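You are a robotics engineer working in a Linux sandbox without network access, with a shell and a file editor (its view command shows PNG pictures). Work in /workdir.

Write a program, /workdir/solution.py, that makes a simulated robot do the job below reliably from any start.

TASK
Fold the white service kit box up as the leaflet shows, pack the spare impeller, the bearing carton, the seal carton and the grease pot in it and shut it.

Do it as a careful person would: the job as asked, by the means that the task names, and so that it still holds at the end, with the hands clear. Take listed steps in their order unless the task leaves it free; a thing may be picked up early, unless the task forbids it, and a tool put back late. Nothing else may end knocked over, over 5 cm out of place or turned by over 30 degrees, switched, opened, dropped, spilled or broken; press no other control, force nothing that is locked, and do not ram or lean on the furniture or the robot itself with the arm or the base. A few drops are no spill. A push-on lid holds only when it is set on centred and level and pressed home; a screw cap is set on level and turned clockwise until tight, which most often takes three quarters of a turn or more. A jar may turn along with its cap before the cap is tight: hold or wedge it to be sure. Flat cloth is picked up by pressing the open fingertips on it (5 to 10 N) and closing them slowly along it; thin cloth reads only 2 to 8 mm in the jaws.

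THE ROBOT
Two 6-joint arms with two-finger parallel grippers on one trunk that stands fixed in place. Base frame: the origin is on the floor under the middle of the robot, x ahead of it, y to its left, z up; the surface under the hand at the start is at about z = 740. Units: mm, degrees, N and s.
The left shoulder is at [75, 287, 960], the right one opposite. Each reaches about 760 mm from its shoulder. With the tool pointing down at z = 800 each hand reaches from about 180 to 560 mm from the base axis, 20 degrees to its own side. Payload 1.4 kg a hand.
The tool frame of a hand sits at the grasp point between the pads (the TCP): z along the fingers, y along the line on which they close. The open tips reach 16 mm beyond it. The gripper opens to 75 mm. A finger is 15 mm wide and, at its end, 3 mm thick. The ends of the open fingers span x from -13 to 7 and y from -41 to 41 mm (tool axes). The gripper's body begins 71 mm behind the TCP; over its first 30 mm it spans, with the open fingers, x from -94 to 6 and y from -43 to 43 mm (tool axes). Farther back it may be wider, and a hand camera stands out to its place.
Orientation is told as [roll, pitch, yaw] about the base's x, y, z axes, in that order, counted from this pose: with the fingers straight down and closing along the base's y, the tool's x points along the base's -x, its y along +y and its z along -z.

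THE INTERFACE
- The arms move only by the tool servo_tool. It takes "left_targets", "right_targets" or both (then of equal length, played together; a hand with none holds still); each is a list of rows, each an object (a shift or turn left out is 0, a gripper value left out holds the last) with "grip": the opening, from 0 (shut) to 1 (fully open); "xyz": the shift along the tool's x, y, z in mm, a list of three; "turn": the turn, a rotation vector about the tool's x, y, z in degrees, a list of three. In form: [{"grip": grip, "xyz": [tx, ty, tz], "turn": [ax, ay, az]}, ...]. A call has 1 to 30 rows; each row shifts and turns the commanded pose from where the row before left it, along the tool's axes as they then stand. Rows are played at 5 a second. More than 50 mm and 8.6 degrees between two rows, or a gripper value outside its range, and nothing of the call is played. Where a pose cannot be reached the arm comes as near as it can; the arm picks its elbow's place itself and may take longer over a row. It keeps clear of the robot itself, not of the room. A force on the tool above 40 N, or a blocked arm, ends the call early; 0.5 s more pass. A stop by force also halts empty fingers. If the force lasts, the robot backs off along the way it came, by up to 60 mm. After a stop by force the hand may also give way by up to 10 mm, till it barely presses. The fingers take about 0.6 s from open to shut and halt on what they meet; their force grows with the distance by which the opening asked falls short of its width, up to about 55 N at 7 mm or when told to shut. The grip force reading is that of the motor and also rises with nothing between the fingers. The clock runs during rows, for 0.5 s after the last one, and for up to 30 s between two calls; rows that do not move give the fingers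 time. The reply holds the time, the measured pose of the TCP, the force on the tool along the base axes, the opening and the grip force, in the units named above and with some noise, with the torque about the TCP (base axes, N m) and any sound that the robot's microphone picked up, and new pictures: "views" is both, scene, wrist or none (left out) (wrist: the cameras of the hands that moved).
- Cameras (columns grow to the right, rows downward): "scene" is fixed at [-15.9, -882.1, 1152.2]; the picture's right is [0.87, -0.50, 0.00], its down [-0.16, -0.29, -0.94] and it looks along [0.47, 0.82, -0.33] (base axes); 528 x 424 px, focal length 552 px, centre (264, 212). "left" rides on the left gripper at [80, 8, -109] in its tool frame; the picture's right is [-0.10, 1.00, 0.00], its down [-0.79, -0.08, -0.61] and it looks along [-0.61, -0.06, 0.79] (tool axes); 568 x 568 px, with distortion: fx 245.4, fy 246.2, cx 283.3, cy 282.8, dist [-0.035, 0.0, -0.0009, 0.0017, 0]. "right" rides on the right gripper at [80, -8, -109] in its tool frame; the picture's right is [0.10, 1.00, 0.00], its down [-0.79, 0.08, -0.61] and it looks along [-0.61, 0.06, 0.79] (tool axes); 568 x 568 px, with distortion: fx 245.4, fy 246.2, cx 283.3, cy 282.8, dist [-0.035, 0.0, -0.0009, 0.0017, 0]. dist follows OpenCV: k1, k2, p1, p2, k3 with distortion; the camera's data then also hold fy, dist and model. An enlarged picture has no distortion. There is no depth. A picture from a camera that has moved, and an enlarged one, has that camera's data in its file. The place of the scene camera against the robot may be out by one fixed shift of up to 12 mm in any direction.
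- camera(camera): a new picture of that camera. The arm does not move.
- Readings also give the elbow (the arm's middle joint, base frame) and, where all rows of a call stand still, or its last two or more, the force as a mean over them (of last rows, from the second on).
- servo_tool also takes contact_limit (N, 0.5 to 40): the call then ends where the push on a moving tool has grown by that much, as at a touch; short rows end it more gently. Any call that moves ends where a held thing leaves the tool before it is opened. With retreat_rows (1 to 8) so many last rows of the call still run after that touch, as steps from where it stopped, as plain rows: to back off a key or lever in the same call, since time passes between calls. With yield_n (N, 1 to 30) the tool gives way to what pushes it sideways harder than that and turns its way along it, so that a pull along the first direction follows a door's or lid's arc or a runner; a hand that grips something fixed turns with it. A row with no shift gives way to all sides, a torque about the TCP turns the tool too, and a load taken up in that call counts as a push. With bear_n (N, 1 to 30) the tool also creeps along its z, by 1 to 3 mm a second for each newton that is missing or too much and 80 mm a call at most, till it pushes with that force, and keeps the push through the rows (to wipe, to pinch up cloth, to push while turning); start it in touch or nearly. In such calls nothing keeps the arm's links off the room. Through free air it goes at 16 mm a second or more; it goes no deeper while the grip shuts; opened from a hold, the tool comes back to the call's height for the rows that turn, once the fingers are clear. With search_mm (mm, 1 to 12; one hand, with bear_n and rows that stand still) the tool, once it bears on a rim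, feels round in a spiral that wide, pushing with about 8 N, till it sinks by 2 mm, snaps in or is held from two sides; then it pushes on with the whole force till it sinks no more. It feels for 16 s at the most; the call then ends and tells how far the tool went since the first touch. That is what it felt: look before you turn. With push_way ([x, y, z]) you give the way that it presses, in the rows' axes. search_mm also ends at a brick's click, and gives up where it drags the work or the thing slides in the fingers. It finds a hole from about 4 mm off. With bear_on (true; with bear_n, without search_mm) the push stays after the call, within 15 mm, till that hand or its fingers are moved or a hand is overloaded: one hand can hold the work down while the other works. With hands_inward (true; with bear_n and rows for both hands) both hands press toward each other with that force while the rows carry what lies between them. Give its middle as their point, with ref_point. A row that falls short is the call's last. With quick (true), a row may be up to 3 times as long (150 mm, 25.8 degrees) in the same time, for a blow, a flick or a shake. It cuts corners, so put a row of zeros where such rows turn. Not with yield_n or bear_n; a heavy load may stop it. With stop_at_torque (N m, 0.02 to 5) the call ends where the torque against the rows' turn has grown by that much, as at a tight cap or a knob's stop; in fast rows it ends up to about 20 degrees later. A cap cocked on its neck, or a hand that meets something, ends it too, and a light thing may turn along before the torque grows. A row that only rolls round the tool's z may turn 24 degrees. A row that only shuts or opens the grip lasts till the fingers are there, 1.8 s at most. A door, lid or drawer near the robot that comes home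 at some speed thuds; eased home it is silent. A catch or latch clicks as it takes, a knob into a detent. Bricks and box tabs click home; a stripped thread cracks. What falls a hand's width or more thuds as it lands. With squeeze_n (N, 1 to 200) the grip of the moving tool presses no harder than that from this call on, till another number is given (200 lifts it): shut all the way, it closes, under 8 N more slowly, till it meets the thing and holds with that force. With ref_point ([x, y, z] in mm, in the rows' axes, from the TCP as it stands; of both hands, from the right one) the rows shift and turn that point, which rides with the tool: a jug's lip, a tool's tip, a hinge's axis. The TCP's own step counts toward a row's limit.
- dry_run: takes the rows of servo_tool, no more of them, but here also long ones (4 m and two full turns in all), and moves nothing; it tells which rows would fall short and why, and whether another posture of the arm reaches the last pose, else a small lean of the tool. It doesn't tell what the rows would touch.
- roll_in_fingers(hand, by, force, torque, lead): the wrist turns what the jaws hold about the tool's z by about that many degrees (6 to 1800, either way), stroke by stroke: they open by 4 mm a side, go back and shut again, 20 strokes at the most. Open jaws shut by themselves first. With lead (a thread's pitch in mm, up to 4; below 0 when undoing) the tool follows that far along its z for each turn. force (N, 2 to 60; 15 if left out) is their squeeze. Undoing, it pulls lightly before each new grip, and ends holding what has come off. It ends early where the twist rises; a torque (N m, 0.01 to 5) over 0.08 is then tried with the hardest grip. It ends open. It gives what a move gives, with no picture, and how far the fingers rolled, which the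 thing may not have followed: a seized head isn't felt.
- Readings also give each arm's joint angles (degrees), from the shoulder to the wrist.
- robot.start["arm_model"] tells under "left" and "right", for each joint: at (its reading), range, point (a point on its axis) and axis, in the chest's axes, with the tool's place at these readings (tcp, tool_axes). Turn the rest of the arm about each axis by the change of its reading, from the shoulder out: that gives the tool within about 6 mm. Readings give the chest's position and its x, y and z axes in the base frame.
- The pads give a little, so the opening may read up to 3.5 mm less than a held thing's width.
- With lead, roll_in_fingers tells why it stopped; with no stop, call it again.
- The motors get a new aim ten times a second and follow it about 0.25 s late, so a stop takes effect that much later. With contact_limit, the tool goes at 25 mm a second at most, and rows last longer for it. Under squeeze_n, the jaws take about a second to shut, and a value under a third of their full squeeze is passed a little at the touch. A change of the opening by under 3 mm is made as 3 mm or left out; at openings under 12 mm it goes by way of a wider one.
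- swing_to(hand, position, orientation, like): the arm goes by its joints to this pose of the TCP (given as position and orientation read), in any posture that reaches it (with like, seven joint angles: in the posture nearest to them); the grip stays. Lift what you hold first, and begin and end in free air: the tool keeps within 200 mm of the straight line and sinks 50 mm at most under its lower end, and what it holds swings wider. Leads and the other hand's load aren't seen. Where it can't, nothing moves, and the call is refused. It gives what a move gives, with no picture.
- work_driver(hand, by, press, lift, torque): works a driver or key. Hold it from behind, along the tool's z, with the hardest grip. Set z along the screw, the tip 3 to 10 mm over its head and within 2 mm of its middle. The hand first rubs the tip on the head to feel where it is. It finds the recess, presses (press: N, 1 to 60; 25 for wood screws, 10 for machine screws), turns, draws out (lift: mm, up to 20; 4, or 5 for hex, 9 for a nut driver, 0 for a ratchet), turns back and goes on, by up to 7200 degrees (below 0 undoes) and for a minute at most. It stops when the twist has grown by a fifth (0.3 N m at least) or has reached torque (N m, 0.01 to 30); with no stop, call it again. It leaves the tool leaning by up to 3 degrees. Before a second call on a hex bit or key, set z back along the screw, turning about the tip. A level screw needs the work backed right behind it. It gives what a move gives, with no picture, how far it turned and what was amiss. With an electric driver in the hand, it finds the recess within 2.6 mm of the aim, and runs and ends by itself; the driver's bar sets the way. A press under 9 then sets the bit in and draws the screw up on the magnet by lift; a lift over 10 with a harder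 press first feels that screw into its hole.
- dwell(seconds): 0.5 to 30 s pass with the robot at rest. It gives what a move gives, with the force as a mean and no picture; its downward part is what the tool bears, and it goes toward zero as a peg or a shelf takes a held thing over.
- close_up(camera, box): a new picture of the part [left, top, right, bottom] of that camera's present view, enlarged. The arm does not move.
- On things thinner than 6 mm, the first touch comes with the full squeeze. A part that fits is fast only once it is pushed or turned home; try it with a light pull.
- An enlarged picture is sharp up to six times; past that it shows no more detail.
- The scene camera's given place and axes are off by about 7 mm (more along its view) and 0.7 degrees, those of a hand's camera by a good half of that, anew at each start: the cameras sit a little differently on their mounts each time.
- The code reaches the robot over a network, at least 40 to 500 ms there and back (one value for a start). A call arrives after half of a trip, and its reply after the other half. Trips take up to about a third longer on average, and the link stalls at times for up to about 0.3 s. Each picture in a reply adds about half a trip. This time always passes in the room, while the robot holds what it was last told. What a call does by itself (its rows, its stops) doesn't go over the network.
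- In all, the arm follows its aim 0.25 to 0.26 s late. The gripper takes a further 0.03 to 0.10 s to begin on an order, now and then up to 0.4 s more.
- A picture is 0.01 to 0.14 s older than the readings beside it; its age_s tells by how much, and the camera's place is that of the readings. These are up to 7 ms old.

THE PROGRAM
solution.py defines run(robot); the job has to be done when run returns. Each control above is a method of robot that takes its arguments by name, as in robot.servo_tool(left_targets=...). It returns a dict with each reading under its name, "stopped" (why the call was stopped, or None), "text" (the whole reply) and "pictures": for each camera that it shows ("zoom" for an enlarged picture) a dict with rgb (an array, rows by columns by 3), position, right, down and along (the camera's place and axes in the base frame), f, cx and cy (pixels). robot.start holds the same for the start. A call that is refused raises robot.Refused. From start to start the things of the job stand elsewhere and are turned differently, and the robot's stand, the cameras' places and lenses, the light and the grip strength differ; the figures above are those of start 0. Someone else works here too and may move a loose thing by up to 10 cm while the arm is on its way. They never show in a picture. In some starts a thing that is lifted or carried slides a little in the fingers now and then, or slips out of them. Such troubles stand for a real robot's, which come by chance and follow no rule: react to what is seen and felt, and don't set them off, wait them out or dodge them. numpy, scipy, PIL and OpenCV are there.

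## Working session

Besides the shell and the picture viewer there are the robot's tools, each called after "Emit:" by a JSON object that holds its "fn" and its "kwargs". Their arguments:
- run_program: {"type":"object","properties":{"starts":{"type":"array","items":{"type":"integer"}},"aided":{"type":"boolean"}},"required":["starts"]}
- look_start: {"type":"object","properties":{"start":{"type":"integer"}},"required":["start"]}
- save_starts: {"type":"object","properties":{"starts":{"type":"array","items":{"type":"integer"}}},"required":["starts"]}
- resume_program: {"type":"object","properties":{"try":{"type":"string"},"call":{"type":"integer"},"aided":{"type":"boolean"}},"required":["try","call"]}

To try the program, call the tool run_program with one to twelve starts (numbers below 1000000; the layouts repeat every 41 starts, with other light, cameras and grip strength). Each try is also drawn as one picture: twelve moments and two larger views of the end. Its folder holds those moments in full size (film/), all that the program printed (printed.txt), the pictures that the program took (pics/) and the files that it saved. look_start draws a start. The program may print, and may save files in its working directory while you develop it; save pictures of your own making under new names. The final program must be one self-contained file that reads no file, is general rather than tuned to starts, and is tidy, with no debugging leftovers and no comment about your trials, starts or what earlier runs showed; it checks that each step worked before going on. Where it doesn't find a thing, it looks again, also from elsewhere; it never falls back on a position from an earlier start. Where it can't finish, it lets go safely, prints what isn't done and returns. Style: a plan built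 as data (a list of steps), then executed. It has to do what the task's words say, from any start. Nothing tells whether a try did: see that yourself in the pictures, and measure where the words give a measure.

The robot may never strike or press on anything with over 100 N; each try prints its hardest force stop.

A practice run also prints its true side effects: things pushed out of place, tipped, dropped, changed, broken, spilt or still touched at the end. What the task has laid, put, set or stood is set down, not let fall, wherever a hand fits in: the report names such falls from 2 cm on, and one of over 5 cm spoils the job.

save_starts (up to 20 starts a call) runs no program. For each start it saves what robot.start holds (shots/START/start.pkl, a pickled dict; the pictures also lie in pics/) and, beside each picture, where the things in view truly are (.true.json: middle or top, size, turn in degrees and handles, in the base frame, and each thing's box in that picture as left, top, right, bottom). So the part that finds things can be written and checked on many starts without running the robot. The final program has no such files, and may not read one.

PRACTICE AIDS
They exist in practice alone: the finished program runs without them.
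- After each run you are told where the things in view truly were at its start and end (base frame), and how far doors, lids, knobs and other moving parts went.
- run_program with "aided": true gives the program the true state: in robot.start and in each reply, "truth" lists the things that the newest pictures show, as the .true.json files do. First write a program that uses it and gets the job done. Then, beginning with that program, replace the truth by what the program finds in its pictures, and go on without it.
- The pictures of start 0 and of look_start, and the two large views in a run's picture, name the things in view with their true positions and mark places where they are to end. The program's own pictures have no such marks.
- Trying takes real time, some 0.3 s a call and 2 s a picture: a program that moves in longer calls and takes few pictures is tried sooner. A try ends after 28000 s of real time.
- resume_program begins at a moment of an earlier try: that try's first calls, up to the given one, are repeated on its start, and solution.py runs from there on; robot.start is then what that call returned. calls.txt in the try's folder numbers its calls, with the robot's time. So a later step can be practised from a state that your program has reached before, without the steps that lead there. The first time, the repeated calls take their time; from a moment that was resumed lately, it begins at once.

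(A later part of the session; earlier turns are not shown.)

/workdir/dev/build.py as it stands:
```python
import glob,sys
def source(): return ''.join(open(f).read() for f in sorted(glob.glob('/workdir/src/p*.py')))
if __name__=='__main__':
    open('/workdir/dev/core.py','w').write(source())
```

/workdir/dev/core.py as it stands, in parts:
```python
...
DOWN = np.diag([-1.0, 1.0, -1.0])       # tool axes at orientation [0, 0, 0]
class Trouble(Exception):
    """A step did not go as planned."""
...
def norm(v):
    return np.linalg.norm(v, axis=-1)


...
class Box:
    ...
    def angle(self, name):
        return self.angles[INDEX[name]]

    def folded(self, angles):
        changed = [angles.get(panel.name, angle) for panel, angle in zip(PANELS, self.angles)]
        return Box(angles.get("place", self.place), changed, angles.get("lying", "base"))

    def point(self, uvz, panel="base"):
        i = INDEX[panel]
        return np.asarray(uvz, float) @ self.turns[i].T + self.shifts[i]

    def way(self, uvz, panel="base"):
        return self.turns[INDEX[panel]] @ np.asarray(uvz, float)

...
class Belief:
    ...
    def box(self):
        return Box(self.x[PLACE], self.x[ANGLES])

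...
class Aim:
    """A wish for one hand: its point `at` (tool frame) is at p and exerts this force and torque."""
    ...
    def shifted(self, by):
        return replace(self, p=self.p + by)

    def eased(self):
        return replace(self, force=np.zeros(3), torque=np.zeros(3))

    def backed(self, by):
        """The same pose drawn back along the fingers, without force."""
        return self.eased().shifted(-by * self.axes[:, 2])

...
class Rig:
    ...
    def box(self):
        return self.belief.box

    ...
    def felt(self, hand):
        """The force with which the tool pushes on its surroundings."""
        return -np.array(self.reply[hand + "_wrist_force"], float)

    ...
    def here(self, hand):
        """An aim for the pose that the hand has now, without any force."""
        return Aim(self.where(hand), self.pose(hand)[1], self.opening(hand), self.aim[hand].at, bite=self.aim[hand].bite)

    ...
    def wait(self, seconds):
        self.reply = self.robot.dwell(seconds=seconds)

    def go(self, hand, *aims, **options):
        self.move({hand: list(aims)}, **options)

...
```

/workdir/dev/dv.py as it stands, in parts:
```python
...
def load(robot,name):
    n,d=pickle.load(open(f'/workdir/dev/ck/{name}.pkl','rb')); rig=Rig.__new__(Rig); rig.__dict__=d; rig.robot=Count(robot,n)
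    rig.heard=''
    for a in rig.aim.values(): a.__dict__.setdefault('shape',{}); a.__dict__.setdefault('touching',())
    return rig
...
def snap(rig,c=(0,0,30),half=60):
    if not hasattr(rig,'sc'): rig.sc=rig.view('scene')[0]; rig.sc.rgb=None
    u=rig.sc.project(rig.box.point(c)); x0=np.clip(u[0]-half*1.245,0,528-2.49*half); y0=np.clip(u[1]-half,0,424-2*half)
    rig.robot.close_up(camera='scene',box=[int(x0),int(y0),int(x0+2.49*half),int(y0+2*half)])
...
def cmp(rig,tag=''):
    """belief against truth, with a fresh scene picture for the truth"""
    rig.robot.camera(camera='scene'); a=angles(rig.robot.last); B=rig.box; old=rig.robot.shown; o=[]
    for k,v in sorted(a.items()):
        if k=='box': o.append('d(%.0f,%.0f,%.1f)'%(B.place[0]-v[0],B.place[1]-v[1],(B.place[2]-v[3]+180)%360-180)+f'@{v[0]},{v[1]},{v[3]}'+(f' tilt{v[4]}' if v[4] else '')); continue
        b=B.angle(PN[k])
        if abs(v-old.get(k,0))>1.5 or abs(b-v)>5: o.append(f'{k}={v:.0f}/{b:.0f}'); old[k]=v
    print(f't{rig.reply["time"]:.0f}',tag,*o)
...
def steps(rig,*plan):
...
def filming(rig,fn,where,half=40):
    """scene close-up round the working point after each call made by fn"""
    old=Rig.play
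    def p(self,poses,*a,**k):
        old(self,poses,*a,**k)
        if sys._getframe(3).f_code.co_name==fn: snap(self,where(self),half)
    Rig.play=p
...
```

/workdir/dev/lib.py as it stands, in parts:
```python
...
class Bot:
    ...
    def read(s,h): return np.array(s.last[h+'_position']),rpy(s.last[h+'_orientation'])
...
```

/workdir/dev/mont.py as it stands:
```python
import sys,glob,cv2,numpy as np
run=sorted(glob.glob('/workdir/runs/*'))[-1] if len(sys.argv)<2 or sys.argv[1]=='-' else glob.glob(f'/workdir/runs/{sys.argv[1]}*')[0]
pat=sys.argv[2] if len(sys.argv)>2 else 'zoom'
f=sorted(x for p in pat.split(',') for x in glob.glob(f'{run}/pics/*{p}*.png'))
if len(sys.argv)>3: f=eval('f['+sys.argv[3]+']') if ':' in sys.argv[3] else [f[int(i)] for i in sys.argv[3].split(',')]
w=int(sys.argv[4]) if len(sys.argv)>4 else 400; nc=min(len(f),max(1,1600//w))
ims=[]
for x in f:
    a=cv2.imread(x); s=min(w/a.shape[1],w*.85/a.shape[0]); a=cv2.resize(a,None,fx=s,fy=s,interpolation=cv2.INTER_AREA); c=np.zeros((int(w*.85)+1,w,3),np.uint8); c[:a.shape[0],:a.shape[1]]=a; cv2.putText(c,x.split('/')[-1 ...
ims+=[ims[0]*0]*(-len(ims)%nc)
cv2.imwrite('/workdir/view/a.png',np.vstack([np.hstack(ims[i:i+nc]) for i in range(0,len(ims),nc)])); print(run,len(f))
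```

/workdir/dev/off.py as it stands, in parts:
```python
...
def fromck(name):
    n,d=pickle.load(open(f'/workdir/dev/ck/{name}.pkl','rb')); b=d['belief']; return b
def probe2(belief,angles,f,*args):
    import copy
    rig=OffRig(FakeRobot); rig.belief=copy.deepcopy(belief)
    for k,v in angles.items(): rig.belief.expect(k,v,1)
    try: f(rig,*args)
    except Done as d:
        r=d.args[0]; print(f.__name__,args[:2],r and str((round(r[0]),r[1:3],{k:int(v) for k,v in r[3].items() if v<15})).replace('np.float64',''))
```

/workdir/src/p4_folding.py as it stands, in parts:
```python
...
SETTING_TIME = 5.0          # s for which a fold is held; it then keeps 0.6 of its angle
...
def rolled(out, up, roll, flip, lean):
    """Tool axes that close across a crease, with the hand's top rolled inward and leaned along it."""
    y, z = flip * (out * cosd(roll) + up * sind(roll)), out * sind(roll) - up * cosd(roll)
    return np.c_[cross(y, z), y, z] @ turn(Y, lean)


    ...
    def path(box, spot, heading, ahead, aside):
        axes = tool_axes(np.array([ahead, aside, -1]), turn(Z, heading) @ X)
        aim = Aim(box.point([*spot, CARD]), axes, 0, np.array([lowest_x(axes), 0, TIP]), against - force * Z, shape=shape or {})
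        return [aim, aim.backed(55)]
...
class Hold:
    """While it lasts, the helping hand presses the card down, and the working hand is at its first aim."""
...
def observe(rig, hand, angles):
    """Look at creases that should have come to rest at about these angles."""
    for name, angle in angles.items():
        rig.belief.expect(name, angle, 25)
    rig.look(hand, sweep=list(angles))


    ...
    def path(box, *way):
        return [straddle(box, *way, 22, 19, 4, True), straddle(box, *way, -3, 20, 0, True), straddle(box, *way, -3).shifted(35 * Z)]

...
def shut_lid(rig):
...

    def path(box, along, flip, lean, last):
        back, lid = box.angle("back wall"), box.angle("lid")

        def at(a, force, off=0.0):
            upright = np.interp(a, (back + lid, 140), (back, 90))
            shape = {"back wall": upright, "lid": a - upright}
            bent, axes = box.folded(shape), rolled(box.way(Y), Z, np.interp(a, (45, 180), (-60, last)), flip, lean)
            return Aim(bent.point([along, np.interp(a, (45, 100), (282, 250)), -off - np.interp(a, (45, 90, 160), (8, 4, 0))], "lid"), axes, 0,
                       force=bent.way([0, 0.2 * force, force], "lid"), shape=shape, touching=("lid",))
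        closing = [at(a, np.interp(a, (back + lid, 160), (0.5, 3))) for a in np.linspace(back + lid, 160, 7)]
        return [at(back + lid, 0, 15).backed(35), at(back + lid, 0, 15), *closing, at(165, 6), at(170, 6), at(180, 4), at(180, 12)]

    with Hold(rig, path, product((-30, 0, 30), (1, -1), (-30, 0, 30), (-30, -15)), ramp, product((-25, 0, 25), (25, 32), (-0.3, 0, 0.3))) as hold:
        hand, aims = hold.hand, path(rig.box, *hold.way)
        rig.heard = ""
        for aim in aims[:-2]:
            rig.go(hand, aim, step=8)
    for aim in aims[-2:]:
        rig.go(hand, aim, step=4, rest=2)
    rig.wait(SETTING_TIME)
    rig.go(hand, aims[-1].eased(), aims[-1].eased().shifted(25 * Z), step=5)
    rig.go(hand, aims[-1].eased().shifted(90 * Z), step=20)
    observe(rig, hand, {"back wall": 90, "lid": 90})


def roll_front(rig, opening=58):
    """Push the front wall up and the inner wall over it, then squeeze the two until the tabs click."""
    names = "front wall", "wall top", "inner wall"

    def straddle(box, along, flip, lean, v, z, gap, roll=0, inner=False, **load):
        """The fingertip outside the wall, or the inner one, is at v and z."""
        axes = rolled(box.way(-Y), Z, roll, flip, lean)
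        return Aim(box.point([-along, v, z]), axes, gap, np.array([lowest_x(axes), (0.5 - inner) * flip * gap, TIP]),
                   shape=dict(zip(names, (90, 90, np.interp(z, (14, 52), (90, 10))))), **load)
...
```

```bash
cd /workdir; cat dev/dv.py; python3 dev/mont.py - zoom : 400
```

```text
"""development helpers: counting robot, checkpoints, truth printing, overlays"""
import sys,pickle,os; sys.path.insert(0,'/workdir/dev')
from core import *
import core
np.set_printoptions(precision=1,suppress=True,linewidth=170)
SH={'':'box','right side':'RS','left side':'LS','right front ear':'RFE','left front ear':'LFE','right back ear':'RBE','left back ear':'LBE','front wall':'FW','wall top':'WT','inner wall':'IW','back wall':'BW','lid':'LID','lid flap':'FL','right lid wing':'RW','left lid wing':'LW'}
PN={'RS':'right side','LS':'left side','RFE':'right front ear','LFE':'left front ear','RBE':'right back ear','LBE':'left back ear','FW':'front wall','WT':'wall top','IW':'inner wall','BW':'back wall','LID':'lid','FL':'flap','RW':'right wing','LW':'left wing'}
def angles(r):
    o={}
    for t in r.get('truth',[]):
        n=t['name'][22:]
        if t['name'].startswith('white') and n in SH: o[SH[n]]=t['now'] if 'now' in t else (*[int(c) for c in t['centre']],int(t['yaw']),t['tilt'])
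    return o
class Count:
    def __init__(s,robot,n=0): s._r=robot; s.n=n; s.start=robot.start; s.Refused=robot.Refused; s.last=robot.start; s.shown={}
    def __getattr__(s,k):
        f=getattr(s._r,k)
        def g(**kw):
            s.n+=1; r=f(**kw); s.last=r
            if r.get('stopped') or (k=='servo_tool' and 'short' in r['text']): print('ODD',s.n,r.get('stopped'),[l for l in r['text'].split('\n') if 'short' in l])
            snd=[l for l in r.get('text','').split('\n') if any(w in l for w in ('click','thud','crack','sound','heard'))]
            if snd: print('SOUND',s.n,snd)
            return r
        return g
def show(rig,only=None):
    a=angles(rig.robot.last); old=rig.robot.shown; o=' '.join(f'{k}={v}'.replace(' ','') if k=='box' else f'{k}={v:.0f}' for k,v in sorted(a.items()) if (v!=old.get(k) if k=='box' else abs(v-old.get(k,0))>.9))
    old.update({k:v for k,v in a.items() if k=='box' or abs(v-old.get(k,0))>.9}); return o
def rep(rig,tag,h=None):
    s=''
    if h: s=f'{rig.box.local(rig.where(h)).round()} e{(rig.box.axes.T@(rig.where(h)-rig.aim[h].p)).round()} F{(rig.box.axes.T@rig.felt(h)).round()} w{rig.opening(h):.0f}'
    print(tag,' '.join(s.replace('.','').split()),show(rig))
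def save(rig,name):
    d={k:v for k,v in rig.__dict__.items() if k!='robot'}; d['reply']={k:v for k,v in rig.reply.items() if k!='pictures'}
    pickle.dump((rig.robot.n,d),open(f'/workdir/dev/ck/{name}.pkl','wb')); print('CK',name,os.path.basename(os.getcwd()),'call',rig.robot.n,'t',rig.reply['time'])
def load(robot,name):
    n,d=pickle.load(open(f'/workdir/dev/ck/{name}.pkl','rb')); rig=Rig.__new__(Rig); rig.__dict__=d; rig.robot=Count(robot,n)
    rig.heard=''
    for a in rig.aim.values(): a.__dict__.setdefault('shape',{}); a.__dict__.setdefault('touching',())
    return rig
def fresh(robot):
    rig=Rig(Count(robot)); t=[t for t in robot.start['truth'] if t['name']=='white service kit box'][0]; rig.belief.x[PLACE]=*t['centre'][:2],t['yaw']; return rig
def snap(rig,c=(0,0,30),half=60):
    if not hasattr(rig,'sc'): rig.sc=rig.view('scene')[0]; rig.sc.rgb=None
    u=rig.sc.project(rig.box.point(c)); x0=np.clip(u[0]-half*1.245,0,528-2.49*half); y0=np.clip(u[1]-half,0,424-2*half)
    rig.robot.close_up(camera='scene',box=[int(x0),int(y0),int(x0+2.49*half),int(y0+2*half)])
_see=Belief.see_box; NV=[0]
def see(self,name,view,q,mount,sweep=()):
    r=_see(self,name,view,q,mount,sweep); im=cv2.resize(np.clip(view.rgb[...,::-1],0,255).astype(np.uint8),None,fx=1.5,fy=1.5)
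    if hasattr(view,'marks'):
        for u,g in zip(view.project(view.marks[0]),view.marks[1]): cv2.circle(im,tuple(int(c*1.5+.75) for c in u),1,(0,200,0) if g else (0,0,255),-1)
    os.makedirs('fit',exist_ok=True); NV[0]+=1; cv2.imwrite(f'fit/{NV[0]:03d}_{name}{"" if r else "_X"}.jpg',im); return r
Belief.see_box=see
def park(rig,h): rig.travel(h,Aim(np.array([290,-400.*side_of(h),930]),turn(Z,-15*side_of(h))@DOWN,75))
def calibrate(rig,h):
    s=side_of(h); c=rig.box.point([0,30,0])
    for k,(az,tilt,roll,d) in enumerate(((0,10,0,40),(-60,25,20,-10),(60,25,-25,20),(0,40,0,30),(80,15,25,-20))):
        out=unit((c-shoulder(h))*[1,1,0]); R=turn(cross(out,Z),tilt)@turn(out,roll*s)@tool_axes(-Z,turn(Z,az*s)@-out)
        rig.travel(h,Aim(c-out*(d+30)+Z*100,R,75))
        if k==0: rig.look_at_fingers(h)
        if not rig.look(h): print('look failed',h,k)
def straddle(B,name,along,d,phi,w,sgn,lean=0,press=0,lift=0,z=0,clamp=False):
    """inner fingertip d inside the crease of `name`, hand rolled inward by phi; sgn=+1: tool y points outward"""
    P=PANELS[INDEX[name]]; o,a,n=(B.way(v,P.parent) for v in (P.out,P.axis,Z)); h=B.point(P.hinge,P.parent)+a*along+n*1.5
    y=o*cosd(phi)+n*sind(phi); zt=o*sind(phi)-n*cosd(phi); R=np.c_[cross(sgn*y,zt),sgn*y,zt]@turn(Y,lean)
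    x=0.5+np.clip(-np.sign(R[2,0])*abs(lean),-5.5,5.5)
    at=np.array([x,-sgn*(w/2+np.clip(1.5+phi/3,0,3)),TIP]); F=-zt*lift
    return Aim(h-o*d+n*z,R,w,at,-n*press+F,cross(y*w/1000,F),clamp)
def best_sgn(rig,h,f):
    return max((1,-1),key=lambda s:min(joint_room(rig.belief.link_angles(h,a.tcp,a.axes)) for a in f(s)))
def compliance(rig,h):
    L=chain(h,rig.wished[h]); J=cross(L[2],rig.aim[h].p-L[3])
    return J.T@(J/STIFFNESS[:,None])/1000*np.pi/180
def lead(rig,h,aim,extra,cap=25,gain=0.8,**k):
    rig.go(h,replace(aim,force=aim.force+extra),**k); e=aim.p-rig.where(h)
    extra=extra+gain*np.linalg.solve(compliance(rig,h),e); return extra*min(1,cap/max(norm(extra),1e-6))
import itertools
def margins(rig,h,a,box=None,others=None):
    q=rig.belief.link_angles(h,a.tcp,a.axes); L=chain(h,q); push=cross(L[2],a.p-L[3])@a.force/1000+L[2]@a.torque
    c=q+push/STIFFNESS*1.1; off=rig.belief.x[SLOT[h]][:6]
    m={'joint':min(joint_room(q),joint_room(c)),'lag':(72-norm(chain(h,c)[0]-L[0]))/2}
    if m['joint']<-10: return m
    sc,rad=arm_capsules(h,c,a.opening); seg,rad=arm_capsules(h,q+off,a.opening); m['body']=min(body_room(sc,rad),body_room(seg,rad))/1.5
    pts=(seg[:,0]+(seg[:,1]-seg[:,0])*np.linspace(0,1,5)[:,None,None]).reshape(-1,3); r=np.tile(rad,5); far=(pts-a.tcp)@a.axes[:,2]<-12
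    m['table']=(pts[far,2]-r[far]).min()-TABLE
    m['leaf']=(np.maximum(np.maximum(0.9*(575+0.45*(pts[:,2]-TABLE)-pts[:,0]),pts[:,2]-1020),abs(pts[:,1])-380)-r).min()/1.5
    if box is not None: m['card']=(box.distances(pts[far])-r[far]).min()*2
    if others is not None: m['arm']=min((segment_gaps(s,others[0])-rad[:,None]-others[1]).min() for s in (seg,sc))/2
    return m
def pick(rig,cands,others=None,tag=''):
    """cands: iterable of (key,hand,[(aim,box)])"""
    best=None
    for key,h,path in cands:
        M={}
        for a,b in path:
            for k,v in margins(rig,h,a,b,others).items(): M[k]=min(M.get(k,99),v)
            s=-8*np.log(sum(np.exp(-v/8) for v in M.values()))
            if best and s<best[0]: break
        else: best=s,key,h,path,M
    print('pick',tag,best[1],best[2],{k:int(v) for k,v in best[4].items() if v<12}); return best[1:4]
def swept(rig,h,aims):
    S=[]
    for a in aims:
        q=rig.belief.link_angles(h,a.tcp,a.axes); L=chain(h,q); push=cross(L[2],a.p-L[3])@a.force/1000
        S+=[arm_capsules(h,q,a.opening),arm_capsules(h,q+push/STIFFNESS,a.opening)]
    return [np.concatenate(p) for p in zip(*S)]
def holder(rig,g,spots,F,others,box=None):
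    def c():
        for sp,az,tx,ty in itertools.product(spots,range(0,360,45),(-.2,0,.2,.4),(-.2,0,.2,.4)):
            yield (sp,az,tx,ty),g,[(Aim(rig.box.point([*sp,3]),tool_axes([tx,ty*side_of(g),-1],turn(Z,az)@X),0,force=-F*Z),box or rig.box)]
    return pick(rig,c(),others,'hold')[2][0][0]
def press(rig,g,a):
    b=replace(a,force=0*Z); rig.travel(g,b.shifted(60*Z)); rig.go(g,b,a)
def unpress(rig,g):
    b=replace(rig.aim[g],force=0*Z); rig.go(g,b,b.shifted(70*Z),step=20)
def cmp(rig,tag=''):
    """belief against truth, with a fresh scene picture for the truth"""
    rig.robot.camera(camera='scene'); a=angles(rig.robot.last); B=rig.box; old=rig.robot.shown; o=[]
    for k,v in sorted(a.items()):
        if k=='box': o.append('d(%.0f,%.0f,%.1f)'%(B.place[0]-v[0],B.place[1]-v[1],(B.place[2]-v[3]+180)%360-180)+f'@{v[0]},{v[1]},{v[3]}'+(f' tilt{v[4]}' if v[4] else '')); continue
        b=B.angle(PN[k])
        if abs(v-old.get(k,0))>1.5 or abs(b-v)>5: o.append(f'{k}={v:.0f}/{b:.0f}'); old[k]=v
    print(f't{rig.reply["time"]:.0f}',tag,*o)
def do(rig,f,*a,**k):
    f(rig,*a,**k); cmp(rig,f.__name__+' '+(a[0] if a and isinstance(a[0],str) else ''))
BASE=[(u,v) for u in (-35,0,35) for v in (-55,55)]
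LID=[(u,v) for u in (-30,30) for v in (170,200)]
EARH=[(u,v) for u in (-40,40) for v in (-120,-50,50,120)]
DRAG=[[(u,v) for u in (-50,0,50) for v in (-120,-50)],[(u,v) for u in (-50,0,50) for v in (160,220)]]
_play=Rig.play; LAST={}
def play(self,poses,rows_per_call,*pa,**o):
    try: _play(self,poses,rows_per_call,*pa,**o)
    finally:
        if isinstance(self.robot,Count):
            B=self.box; s=f'{self.robot.n} {sys._getframe(3 if sys._getframe(2).f_code.co_name=="go" else 2).f_code.co_name[:9]}'
            for h in poses:
                a=self.aim[h]; p,R=self.pose(h); f=lambda v:','.join(f'{c:.0f}' for c in v)
                s+=f' {h[0]}@{f(B.local(self.where(h)))} e{f(B.axes.T@(self.where(h)-a.p))} r{f(B.axes.T@rotvec(R@a.axes.T))} F{f(B.axes.T@self.felt(h))} w{self.opening(h):.0f}/{self.reply[h+"_finger_force"]:.0f}'
            for k,v in angles(self.robot.last).items():
                if k=='box':
                    if k not in LAST or max(abs(np.subtract(v,LAST[k])))>1.5: s+=f' box{f(v)}'; LAST[k]=v
                elif abs(v-LAST.get(k,0))>1.2: s+=f' {k}={v:.0f}'; LAST[k]=v
            pickle.dump((self.robot.n,{h:(poses[h][-1][:2],self.read_pose(h),self.felt(h),self.reply[h+'_ft_torque'],self.heading[h].copy(),self.aim[h].force) for h in poses},self.reply['stopped']),open('raw.pkl','ab'))
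            open('log.txt','a').write(s.replace('-0,','0,').replace('-0 ','0 ')+'\n')
Rig.play=play
_cp=Rig.choose_pair; _ch=Rig.choose
def cp(self,*a): r=_cp(self,*a); open('log.txt','a').write(f'  pair {r}\n'.replace('np.float64','')); return r
def ch(self,*a): r=_ch(self,*a); open('log.txt','a').write(f'  choose {r}\n'.replace('np.float64','')); return r
Rig.choose_pair=cp; Rig.choose=ch

_ob=core.observe; CHEAT=True
def ob(rig,hand,ang):
    if CHEAT:
        for k,v in ang.items(): rig.belief.expect(k,v,10)
        rig.robot.camera(camera='scene')
        for k,v in angles(rig.robot.last).items():
            if k=='box': rig.belief.x[PLACE]=*v[:2],v[3]; rig.belief.nudged(2,1)
            else: rig.belief.expect(PN[k],v,.5)
        rig.look(hand); return
    _ob(rig,hand,ang); open('log.txt','a').write('  seen '+' '.join(f'{k}={rig.box.angle(k):.0f}' for k in ang)+'\n')
core.observe=ob
def steps(rig,*plan):
    for f,*a in plan:
        try:
            if isinstance(f,str): save(rig,f)
            else: do(rig,f,*a)
        except Trouble as t:
            print('TROUBLE',f.__name__,a[:1],t); return False
    return True

def goto(rig,goal):
    for _ in range(3):
        d=np.subtract(goal,rig.box.place); d[2]=(d[2]+180)%360-180
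        if abs(d[0])<7 and abs(d[1])<20 and abs(d[2])<4: return
        drag(rig,rig.box.place+d*1.12,DRAG); core.observe(rig,'left',{})
TRAY=list(product((-30,30),(-30,20)))
def wing(rig,n,t,c=(-20,0,20)): twist_panel(rig,n+' wing',[((123 if n=='right' else -123),274)],c,t)
def flap(rig,t,c=(-20,-40,-60)): twist_panel(rig,'flap',[(u,329) for u in (-40,40)],c,t)
def filming(rig,fn,where,half=40):
    """scene close-up round the working point after each call made by fn"""
    old=Rig.play
    def p(self,poses,*a,**k):
        old(self,poses,*a,**k)
        if sys._getframe(3).f_code.co_name==fn: snap(self,where(self),half)
    Rig.play=p
_mg=Rig.margins; SLACK={}
def mg(self,*a):
    m=_mg(self,*a); return {k:v+SLACK.get(k,0) for k,v in m.items()}
Rig.margins=mg
/workdir/runs/066_start0 10
```

View /workdir/view/a.png

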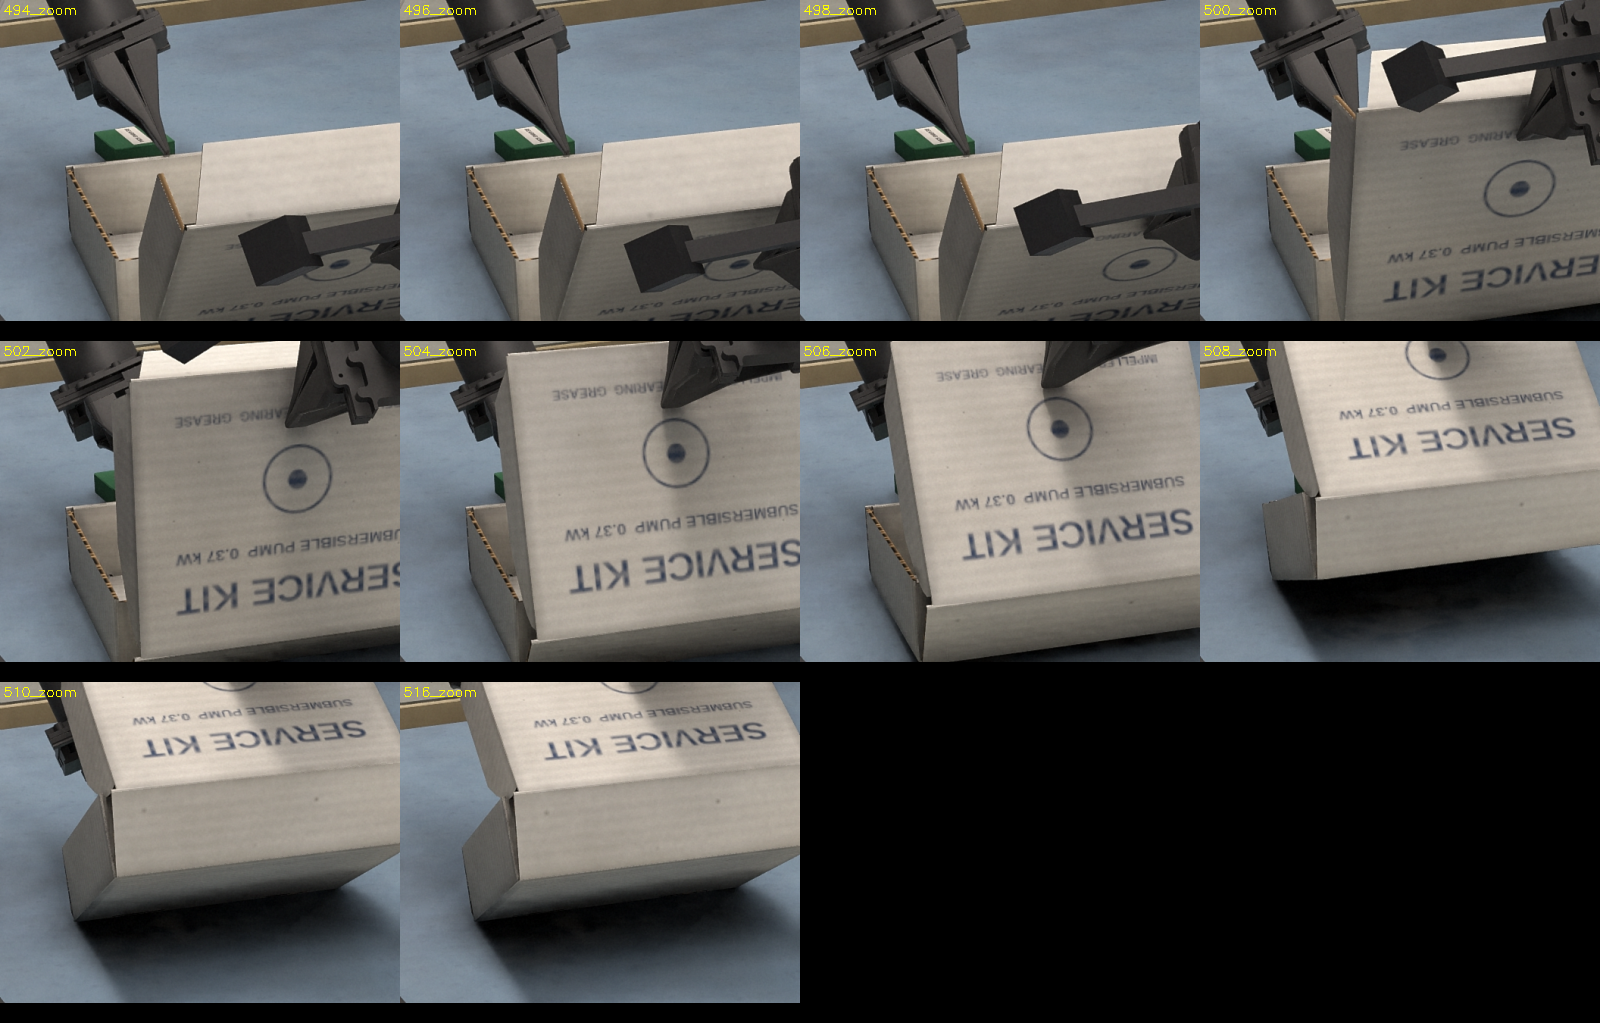

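```bash
cd /workdir
python3 - <<'E'
import re
s=open('src/p4_folding.py').read()
a=s.index('    def path(box, along, flip, lean, last):\n        back, lid'); b=s.index('def roll_front')
new='''    def path(box, along, flip, lean, last):
        back, lid = box.angle("back wall"), box.angle("lid")

        def at(upright, over, push, drag=0.0, off=0.0, reach=None):
            a, shape = upright + over, {"back wall": upright, "lid": over}
            bent, axes = box.folded(shape), rolled(box.way(Y), Z, np.interp(a, (45, 110, 180), (-60, -45, last)), flip, lean)
            spot = [along, 137.5 + (reach or np.interp(a, (45, 105), (140, 32))), -off - np.interp(a, (45, 90, 160), (8, 4, 0))]
            return Aim(bent.point(spot, "lid"), axes, 0, force=bent.way([0, drag * push, push], "lid"), shape=shape, touching=("lid",))
        rising = [at(back + (90 - back) * share, lid + 18 * share, 0.5 + 5 * share ** 2) for share in np.linspace(0, 1, 7)]
        closing = [at(90, 62, 8, 0.2), at(90, 70, 10, 0.3), at(90, 76, 10, 0.5, reach=55), at(90, 82, 9, 0.5, reach=80), at(90, 87, 8, 0.5, reach=105)]
        return [at(back, lid, 0, off=15).backed(35), at(back, lid, 0, off=15), *rising, *closing, at(90, 90, 8, reach=105), at(90, 90, 14, reach=105)]

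    with Hold(rig, path, product((-30, 0, 30), (1, -1), (-30, 0, 30), (-30, -15)), ramp, product((-25, 0, 25), (25, 32), (-0.3, 0, 0.3))) as hold:
        hand, aims = hold.hand, path(rig.box, *hold.way)
        rig.heard = ""
        for aim in aims[:-2]:
            rig.go(hand, aim, step=8)
    for aim in aims[-2:]:
        rig.go(hand, aim, step=4, rest=2)
    rig.wait(SETTING_TIME)
    rig.go(hand, aims[-1].eased(), aims[-1].eased().shifted(25 * Z), step=5)
    rig.go(hand, aims[-1].eased().shifted(90 * Z), step=20)
    observe(rig, hand, {"back wall": 90, "lid": 90})


'''
open('src/p4_folding.py','w').write(s[:a]+new+s[b:])
E
python3 dev/build.py; cat dev/off.py | head -70
```

```text
"""offline rig for feasibility scans"""
import sys; sys.path.insert(0,'/workdir/dev')
from core import *
import core,pickle,time
np.set_printoptions(precision=1,suppress=True,linewidth=170)
class Done(Exception): pass
class FakeRobot:
    start=pickle.load(open('/workdir/shots/0/start.pkl','rb'))
class OffRig(Rig):
    def choose(s,path,ways,hands=HANDS):
        b=s.rank(path,ways,hands); raise Done((b[0][0],b[0][1],b[0][2],b[0][4]) if b else None)
    def choose_pair(s,path,ways,helping,helps,m):
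        try: h,w,hp=Rig.choose_pair(s,path,ways,helping,helps,m)
        except Trouble: raise Done(None)
        a=s.rank(path,[w],[h])[0]; b=s.rank(helping,[hp],[other(h)])[0]; gap=arm_room(s.sweep(h,a[3]),s.sweep(other(h),b[3]))
        raise Done((soft_min([a[0],b[0],gap/2]),h,(w,hp),{**a[4],**{'H'+k:v for k,v in b[4].items()},'gap':gap/2,'twist':m(a[3],b[3])}))
def probe(place,angles,f,*args):
    rig=OffRig(FakeRobot); rig.belief.x[PLACE]=place
    for k,v in angles.items(): rig.belief.expect(k,v,1)
    try: f(rig,*args)
    except Done as d: return d.args[0]
def brief(r):
    if r is None: return 'X'
    k=min(r[3],key=r[3].get); return f'{r[1][0]}{r[3][k]:.0f}{k[:3]}'
def diag(place,angles,f,*args):
    """best way with negative margins allowed, and where it is worst"""
    class D(OffRig):
        def one(s,path,ways,hands):
            out=[]
            for hand in hands:
                best=None
                for w in ways:
                    aims=path(s.box,*w); ms=[s.margins(hand,a,s.box.folded(a.shape)) for a in aims]
                    least={}
                    for i,m in enumerate(ms):
                        for k,v in m.items():
                            if v<least.get(k,(99,))[0]: least[k]=(round(v),i)
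                    sc=soft_min(v[0] for v in least.values())
                    if best is None or sc>best[0]: best=(round(sc),hand[0],tuple(round(c) if np.isscalar(c) and abs(c)>=1 else c for c in w),{k:v for k,v in least.items() if v[0]<10})
                out.append(best)
            return out
        def choose(s,path,ways,hands=HANDS): raise Done(s.one(path,list(ways),hands))
        def choose_pair(s,path,ways,helping,helps,m): raise Done(s.one(path,list(ways),HANDS)+['H']+s.one(helping,list(helps)[::3],HANDS))
    rig=D(FakeRobot); rig.belief.x[PLACE]=place
    for k,v in angles.items(): rig.belief.expect(k,v,1)
    try: f(rig,*args)
    except Done as d: print(args[0] if args else f.__name__,*d.args[0])
def solo(place,angles,f,*args):
    class D(OffRig):
        def choose(s,path,ways,hands=HANDS): raise Done(s.rank(path,ways,hands))
        def choose_pair(s,path,ways,helping,helps,m): raise Done(s.rank(path,ways))
    rig=D(FakeRobot); rig.belief.x[PLACE]=place
    for k,v in angles.items(): rig.belief.expect(k,v,1)
    try: f(rig,*args)
    except Done as d:
        if not d.args[0]: return 'X'.ljust(8)
        _,h,w,_,m=d.args[0][0]; k=min(m,key=m.get); return f'{h[0]}{m[k]:.0f}{k[:3]}'.ljust(8)
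def fromck(name):
    n,d=pickle.load(open(f'/workdir/dev/ck/{name}.pkl','rb')); b=d['belief']; return b
def probe2(belief,angles,f,*args):
    import copy
    rig=OffRig(FakeRobot); rig.belief=copy.deepcopy(belief)
    for k,v in angles.items(): rig.belief.expect(k,v,1)
    try: f(rig,*args)
    except Done as d:
        r=d.args[0]; print(f.__name__,args[:2],r and str((round(r[0]),r[1:3],{k:int(v) for k,v in r[3].items() if v<15})).replace('np.float64',''))
```

```bash
cd /workdir; cat > /tmp/a.py <<'E'
import sys; sys.path.insert(0,'/workdir/dev')
from off import *
probe2(fromck('toshut'),{},shut_lid)
E
python3 /tmp/a.py; cat > solution.py <<'E'
import sys; sys.path.insert(0,'/workdir/dev')
from dv import *
def run(robot):
    rig=load(robot,'toshut')
    filming(rig,'shut_lid',lambda r:(0,0,60),60)
    steps(rig,(shut_lid,)); rig.wait(20); cmp(rig); snap(rig,(0,0,70),55)
E
```

```text
shut_lid () (5, ('right', ((0, -1, 0, -15), (0, 32, -0.3))), {'lag': 8})
```

Emit:
{"fn": "resume_program", "kwargs": {"try": "065_start0", "call": 420, "aided": true}}

```text
start 0: the program ran to its end; ended at 935 s after 51 calls; force stops 0; side effects: sk box lid is still touched; picture: runs/067_start0/film.png
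truly, at the start (base frame, mm): white service kit box middle [428.0, 18.0, 741.0], turned -175.0 degrees; spare impeller middle [639.0, 179.0, 749.0], turned 109.0 degrees; white service kit box inside top [428.0, 16.0, 743.0], turned -175.0 degrees; bearing carton middle [424.0, 270.0, 748.0], turned -92.0 degrees; seal carton middle [508.0, -498.0, 749.0], turned -111.0 degrees; grease pot middle [302.0, -366.0, 749.0], turned -155.0 degrees; white service kit box right lid wing middle [334.0, -213.0, 741.0], turned to 0.0 degrees (shut 90.0, open 0.0); white service kit box lid middle [446.0, -201.0, 741.0], turned to 0.0 degrees (shut 90.0, open 0.0); white service kit box lid flap middle [454.0, -303.0, 741.0], turned to 0.0 degrees (shut 90.0, open 0.0); white service kit box right back ear middle [315.0, -104.0, 741.0], turned to 0.0 degrees (shut 90.0, open 0.0); white service kit box right front ear middle [297.0, 120.0, 741.0], turned to -0.0 degrees (shut 90.0, open 0.0); white service kit box back wall middle [437.0, -94.0, 741.0], turned to -0.0 degrees (shut 90.0, open 0.0); white service kit box right side middle [306.0, 8.0, 741.0], turned to 0.0 degrees (shut 90.0, open 0.0); white service kit box left lid wing middle [557.0, -195.0, 741.0], turned to 0.0 degrees (shut 90.0, open 0.0); white service kit box front wall middle [419.0, 130.0, 741.0], turned to -0.0 degrees (shut 90.0, open 0.0); white service kit box wall top middle [416.0, 158.0, 741.0], turned to -0.0 degrees (shut 90.0, open 0.0)
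truly, at the end (base frame, mm): white service kit box middle [397.0, 159.0, 741.0], turned 177.0 degrees; spare impeller middle [639.0, 179.0, 749.0], turned 109.0 degrees; white service kit box inside top [396.0, 158.0, 743.0], turned 177.0 degrees; bearing carton middle [424.0, 271.0, 748.0], turned -93.0 degrees; seal carton middle [508.0, -498.0, 749.0], turned -111.0 degrees; grease pot middle [302.0, -366.0, 749.0], turned -155.0 degrees; white service kit box lid middle [390.0, 42.0, 859.0], turned to 48.3 degrees (shut 90.0, open 0.0); white service kit box lid flap middle [391.0, 66.0, 950.0], turned to 58.3 degrees (shut 90.0, open 0.0); white service kit box left lid wing middle [485.0, 57.0, 861.0], turned to 84.7 degrees (shut 90.0, open 0.0); white service kit box right lid wing middle [297.0, 67.0, 861.0], turned to 84.7 degrees (shut 90.0, open 0.0); white service kit box wall top middle [401.0, 243.0, 793.0], turned to 79.6 degrees (shut 90.0, open 0.0); white service kit box inner wall middle [401.0, 239.0, 769.0], turned to 99.4 degrees (shut 90.0, open 0.0); white service kit box front wall middle [401.0, 246.0, 767.0], turned to 89.5 degrees (shut 90.0, open 0.0); white service kit box back wall middle [391.0, 55.0, 760.0], turned to 45.3 degrees (shut 90.0, open 0.0); white service kit box left side middle [493.0, 154.0, 767.0], turned to 88.8 degrees (shut 90.0, open 0.0); white service kit box right side middle [300.0, 165.0, 767.0], turned to 88.8 degrees (shut 90.0, open 0.0)
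truly, parts that move: white service kit box right lid wing turns from 90 (shut) to 0 (open) degrees: 0 at the start, 0 to 87.8 on the way, 84.7 at the end; white service kit box lid turns from 90 (shut) to 0 (open) degrees: 0 at the start, 0 to 63.1 on the way, 48.3 at the end; white service kit box lid flap turns from 90 (shut) to 0 (open) degrees: 0 at the start, 0 to 86.5 on the way, 58.3 at the end; white service kit box right back ear turns from 90 (shut) to 0 (open) degrees: 0 at the start, 0 to 131.2 on the way, 88.3 at the end; white service kit box right front ear turns from 90 (shut) to 0 (open) degrees: -0 at the start, -0 to 90.2 on the way, 90.2 at the end; white service kit box back wall turns from 90 (shut) to 0 (open) degrees: -0 at the start, -0 to 76.2 on the way, 45.3 at the end; white service kit box right side turns from 90 (shut) to 0 (open) degrees: 0 at the start, 0 to 89.5 on the way, 88.8 at the end; white service kit box left lid wing turns from 90 (shut) to 0 (open) degrees: 0 at the start, 0 to 87.8 on the way, 84.7 at the end
t913 shut_lid  BW=45/45 FL=58/58 FW=90/89 IW=99/99 LID=48/48 LS=89/89 LW=85/85 RS=89/89 RW=85/85 WT=80/80 d(-1,3,-0.3)@396,159,177
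t935  d(-2,3,-0.3)@397,159,177
```

```bash
cd /workdir; dev/ls; python3 dev/mont.py - zoom 3: 400
```

```text
  pair ('right', (0, -1, 0, -15), (0, 32, -0.3))
421 r@4,276,111 e4,-1,-3 F-1,0,-1 w0/42 box398,23,741,170,0 WT=79 IW=100 FW=90 FL=86 RFE=90 LID=35 RS=90 RW=88 LS=89 LW=88
423 l@16,-107,92 e2,1,-3 F0,0,-1 w0/42
424 l@3,-83,64 e3,0,0 F-3,-1,0 w0/42
425 l@2,-84,53 e2,-2,-1 F-1,2,-6 w0/42
426 l@2,-84,53 e0,0,0 F-1,1,-12 w0/42
428 r@5,275,110 e5,-2,-3 F0,-1,0 w0/42
430 r@2,247,95 e2,0,-1 F0,0,-2 w0/42
432 r@0,235,107 e0,0,1 F1,0,1 w0/42
434 r@2,185,117 e2,-3,2 F1,-1,0 w0/42 LID=43 BW=21
436 r@1,146,113 e1,-2,4 F-2,-1,0 w0/42 LID=50 BW=32
438 r@0,115,95 e0,-4,3 F-1,-1,-1 w0/42 LID=54 BW=47 LBE=90
440 r@1,96,84 e1,-6,5 F-3,-4,-2 w0/42 LID=63 BW=57 RBE=90 LBE=91
442 r@0,86,86 e0,4,7 F-2,-9,-7 w0/42 LID=60 BW=64 RBE=103 LBE=105 RW=87
444 r@-1,78,86 e-1,15,13 F-1,-13,-14 w0/42 box402,30,741,170,0 BW=65 RBE=107 LBE=108 LW=86
446 r@0,76,87 e0,17,17 F-1,-16,-18 w0/42 BW=67 LBE=112 RBE=113 RW=85
448 r@0,74,87 e0,17,22 F-1,-17,-22 w0/41 LID=58 BW=68 LBE=116 RBE=117 LW=84
450 r@0,72,87 e0,39,19 F0,-20,-23 w0/42 BW=71 RBE=122 LBE=124
452 r@0,69,87 e0,62,22 F1,-20,-25 w0/42 LID=56 BW=73 RBE=127 LBE=129
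454 r@0,67,87 e0,85,28 F2,-21,-28 w0/42 box402,32,741,169,0 BW=76 RBE=131 LBE=133
456 l@19,-129,114 e-4,-7,0 F0,1,2 w0/41 box406,123,741,176,0 FL=36 RBE=106 LBE=107
457 r@6,-28,86 e6,-10,32 F-2,-5,-17 w0/42
459 r@5,-20,76 e5,-1,22 F0,-5,-23 w0/42 FL=34 RBE=104 LBE=105
462 r@-2,-13,74 e-2,5,-5 F-1,0,1 w0/42 box397,159,741,177,0 LID=50 BW=48 LBE=88 FL=58 RBE=88
464 r@-3,-17,141 e-3,2,-3 F1,0,1 w0/42 LID=48 BW=46
/workdir/runs/067_start0 16
```

View /workdir/view/a.png

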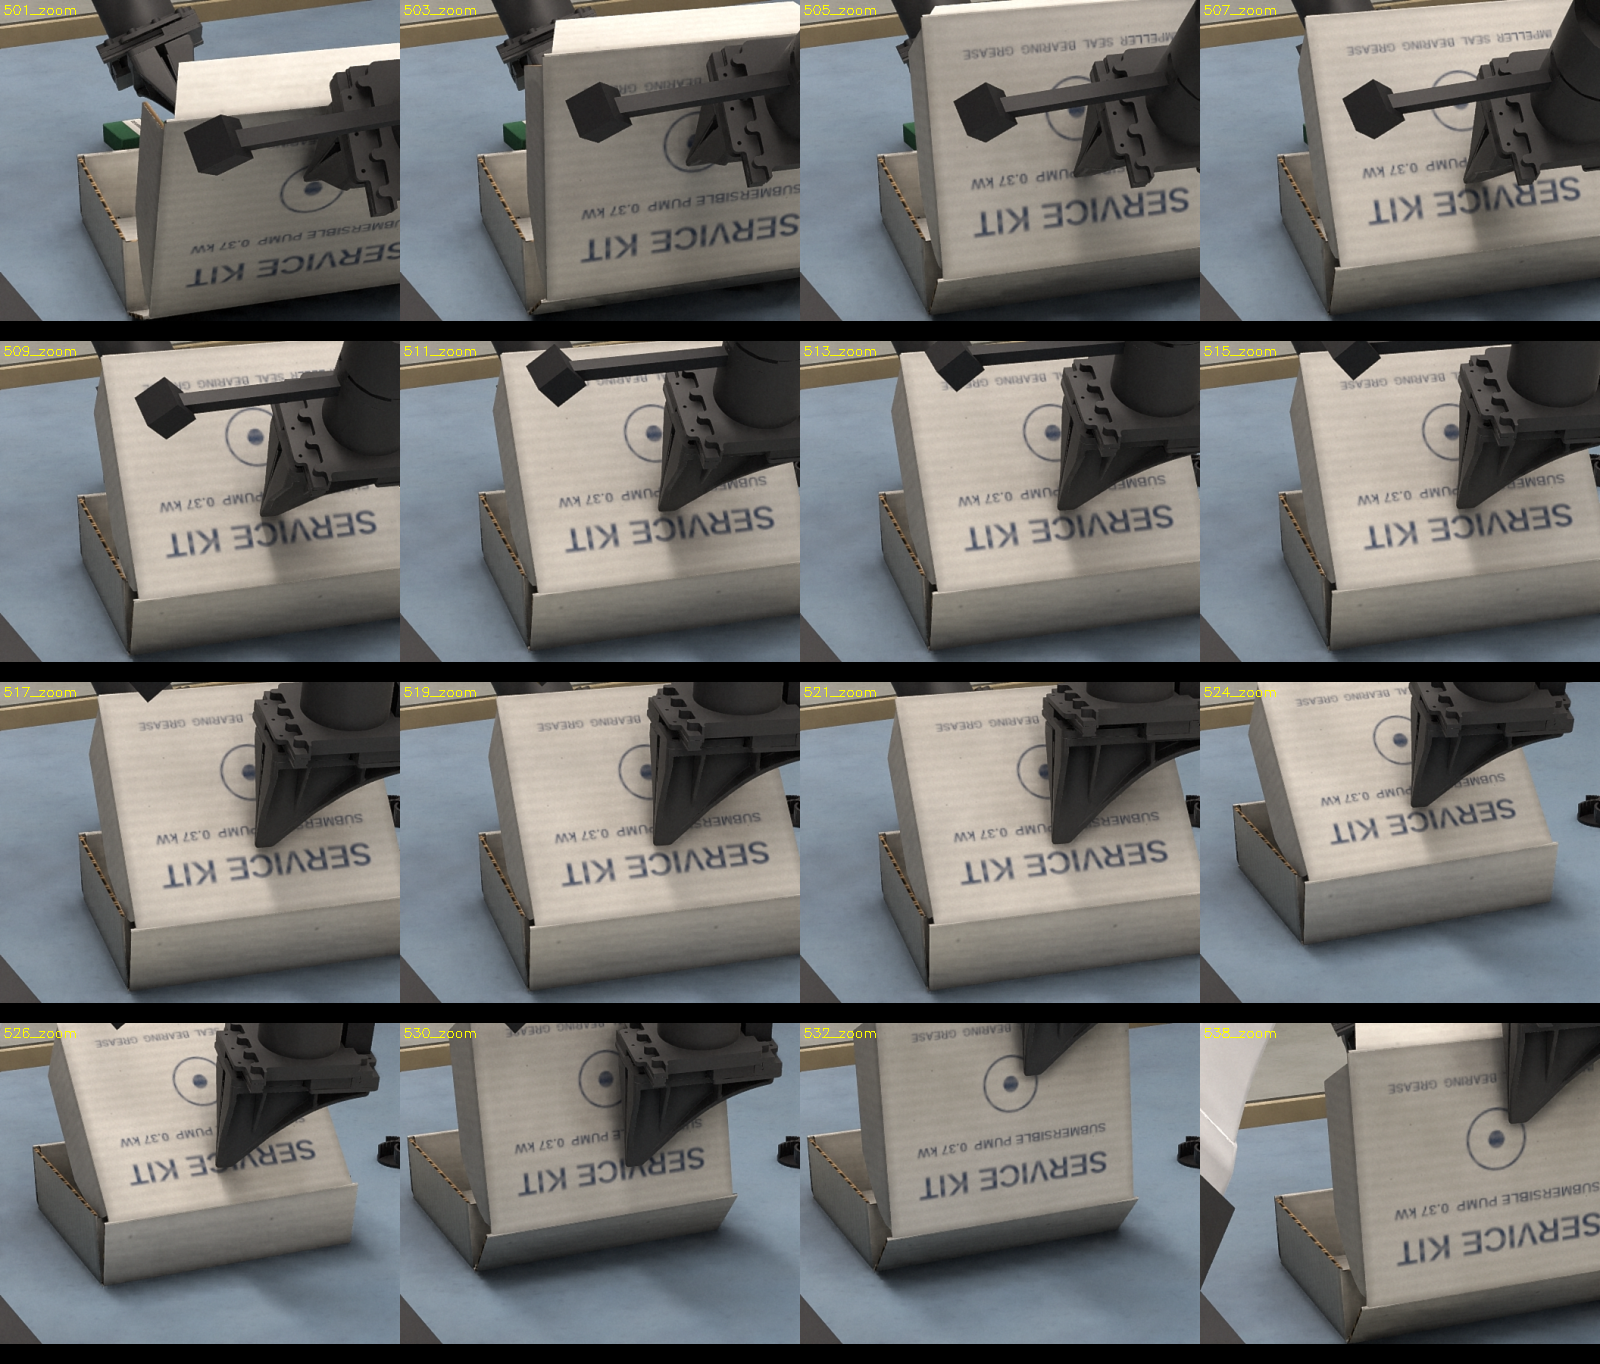

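```bash
cd /workdir
python3 - <<'E'
s=open('src/p4_folding.py').read()
a=s.index('        def at(upright, over, push'); b=s.index('    with Hold(rig, path, product((-30, 0, 30), (1, -1), (-30, 0, 30), (-30, -15)), ramp')
new='''        def at(upright, over, reach, push, drag=0.0, off=0.0):
            a, shape = upright + over, {"back wall": upright, "lid": over}
            bent, axes = box.folded(shape), rolled(box.way(Y), Z, np.interp(a, (45, 110, 180), (-60, -45, last)), flip, lean)
            spot = [along, 137.5 + reach, -off - np.interp(a, (45, 90, 160), (8, 4, 0))]
            return Aim(bent.point(spot, "lid"), axes, 0, force=bent.way([0, drag * push, push], "lid"), shape=shape, touching=("lid",))
        reach, low = np.interp(back + lid, (45, 85), (140, 15)), max(back, 42)
        sliding = [at(back + (low - back) * share, lid + 10 * share, reach + (15 - reach) * share, 0.5 + share) for share in (0, 0.33, 0.67, 1)]
        rising = [at(a, lid + 12, 15, np.interp(a, (42, 90), (1.5, 6.5)), np.interp(a, (42, 90), (0, 0.3))) for a in np.linspace(low, 90, 4)[1:]]
        closing = [at(90, over, reach, push, 0.5) for over, reach, push in ((55, 22, 7), (65, 38, 7), (74, 55, 7), (81, 80, 7), (87, 105, 7))]
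        return [at(back, lid, reach, 0, off=15).backed(35), at(back, lid, reach, 0, off=15), *sliding, *rising, *closing,
                at(90, 90, 105, 7), at(90, 90, 105, 14)]

'''
s=s[:a]+new+s[b:]
s=s.replace('''        for aim in aims[:-2]:
            rig.go(hand, aim, step=8)
    for aim in aims[-2:]:''','''        for aim in aims[:-2]:
            rig.go(hand, aim, step=8)
            if norm(rig.felt(hand)) > 22:
                rig.go(hand, rig.here(hand).backed(20))
                raise Trouble("the lid jams")
        rig.go(hand, replace(aims[-3], force=-7 * Z))
    for aim in aims[-2:]:''')
open('src/p4_folding.py','w').write(s)
E
python3 dev/build.py; python3 /tmp/a.py
```

```text
shut_lid () (5, ('right', ((30, -1, 0, -15), (25, 32, -0.3))), {'lag': 9})
```

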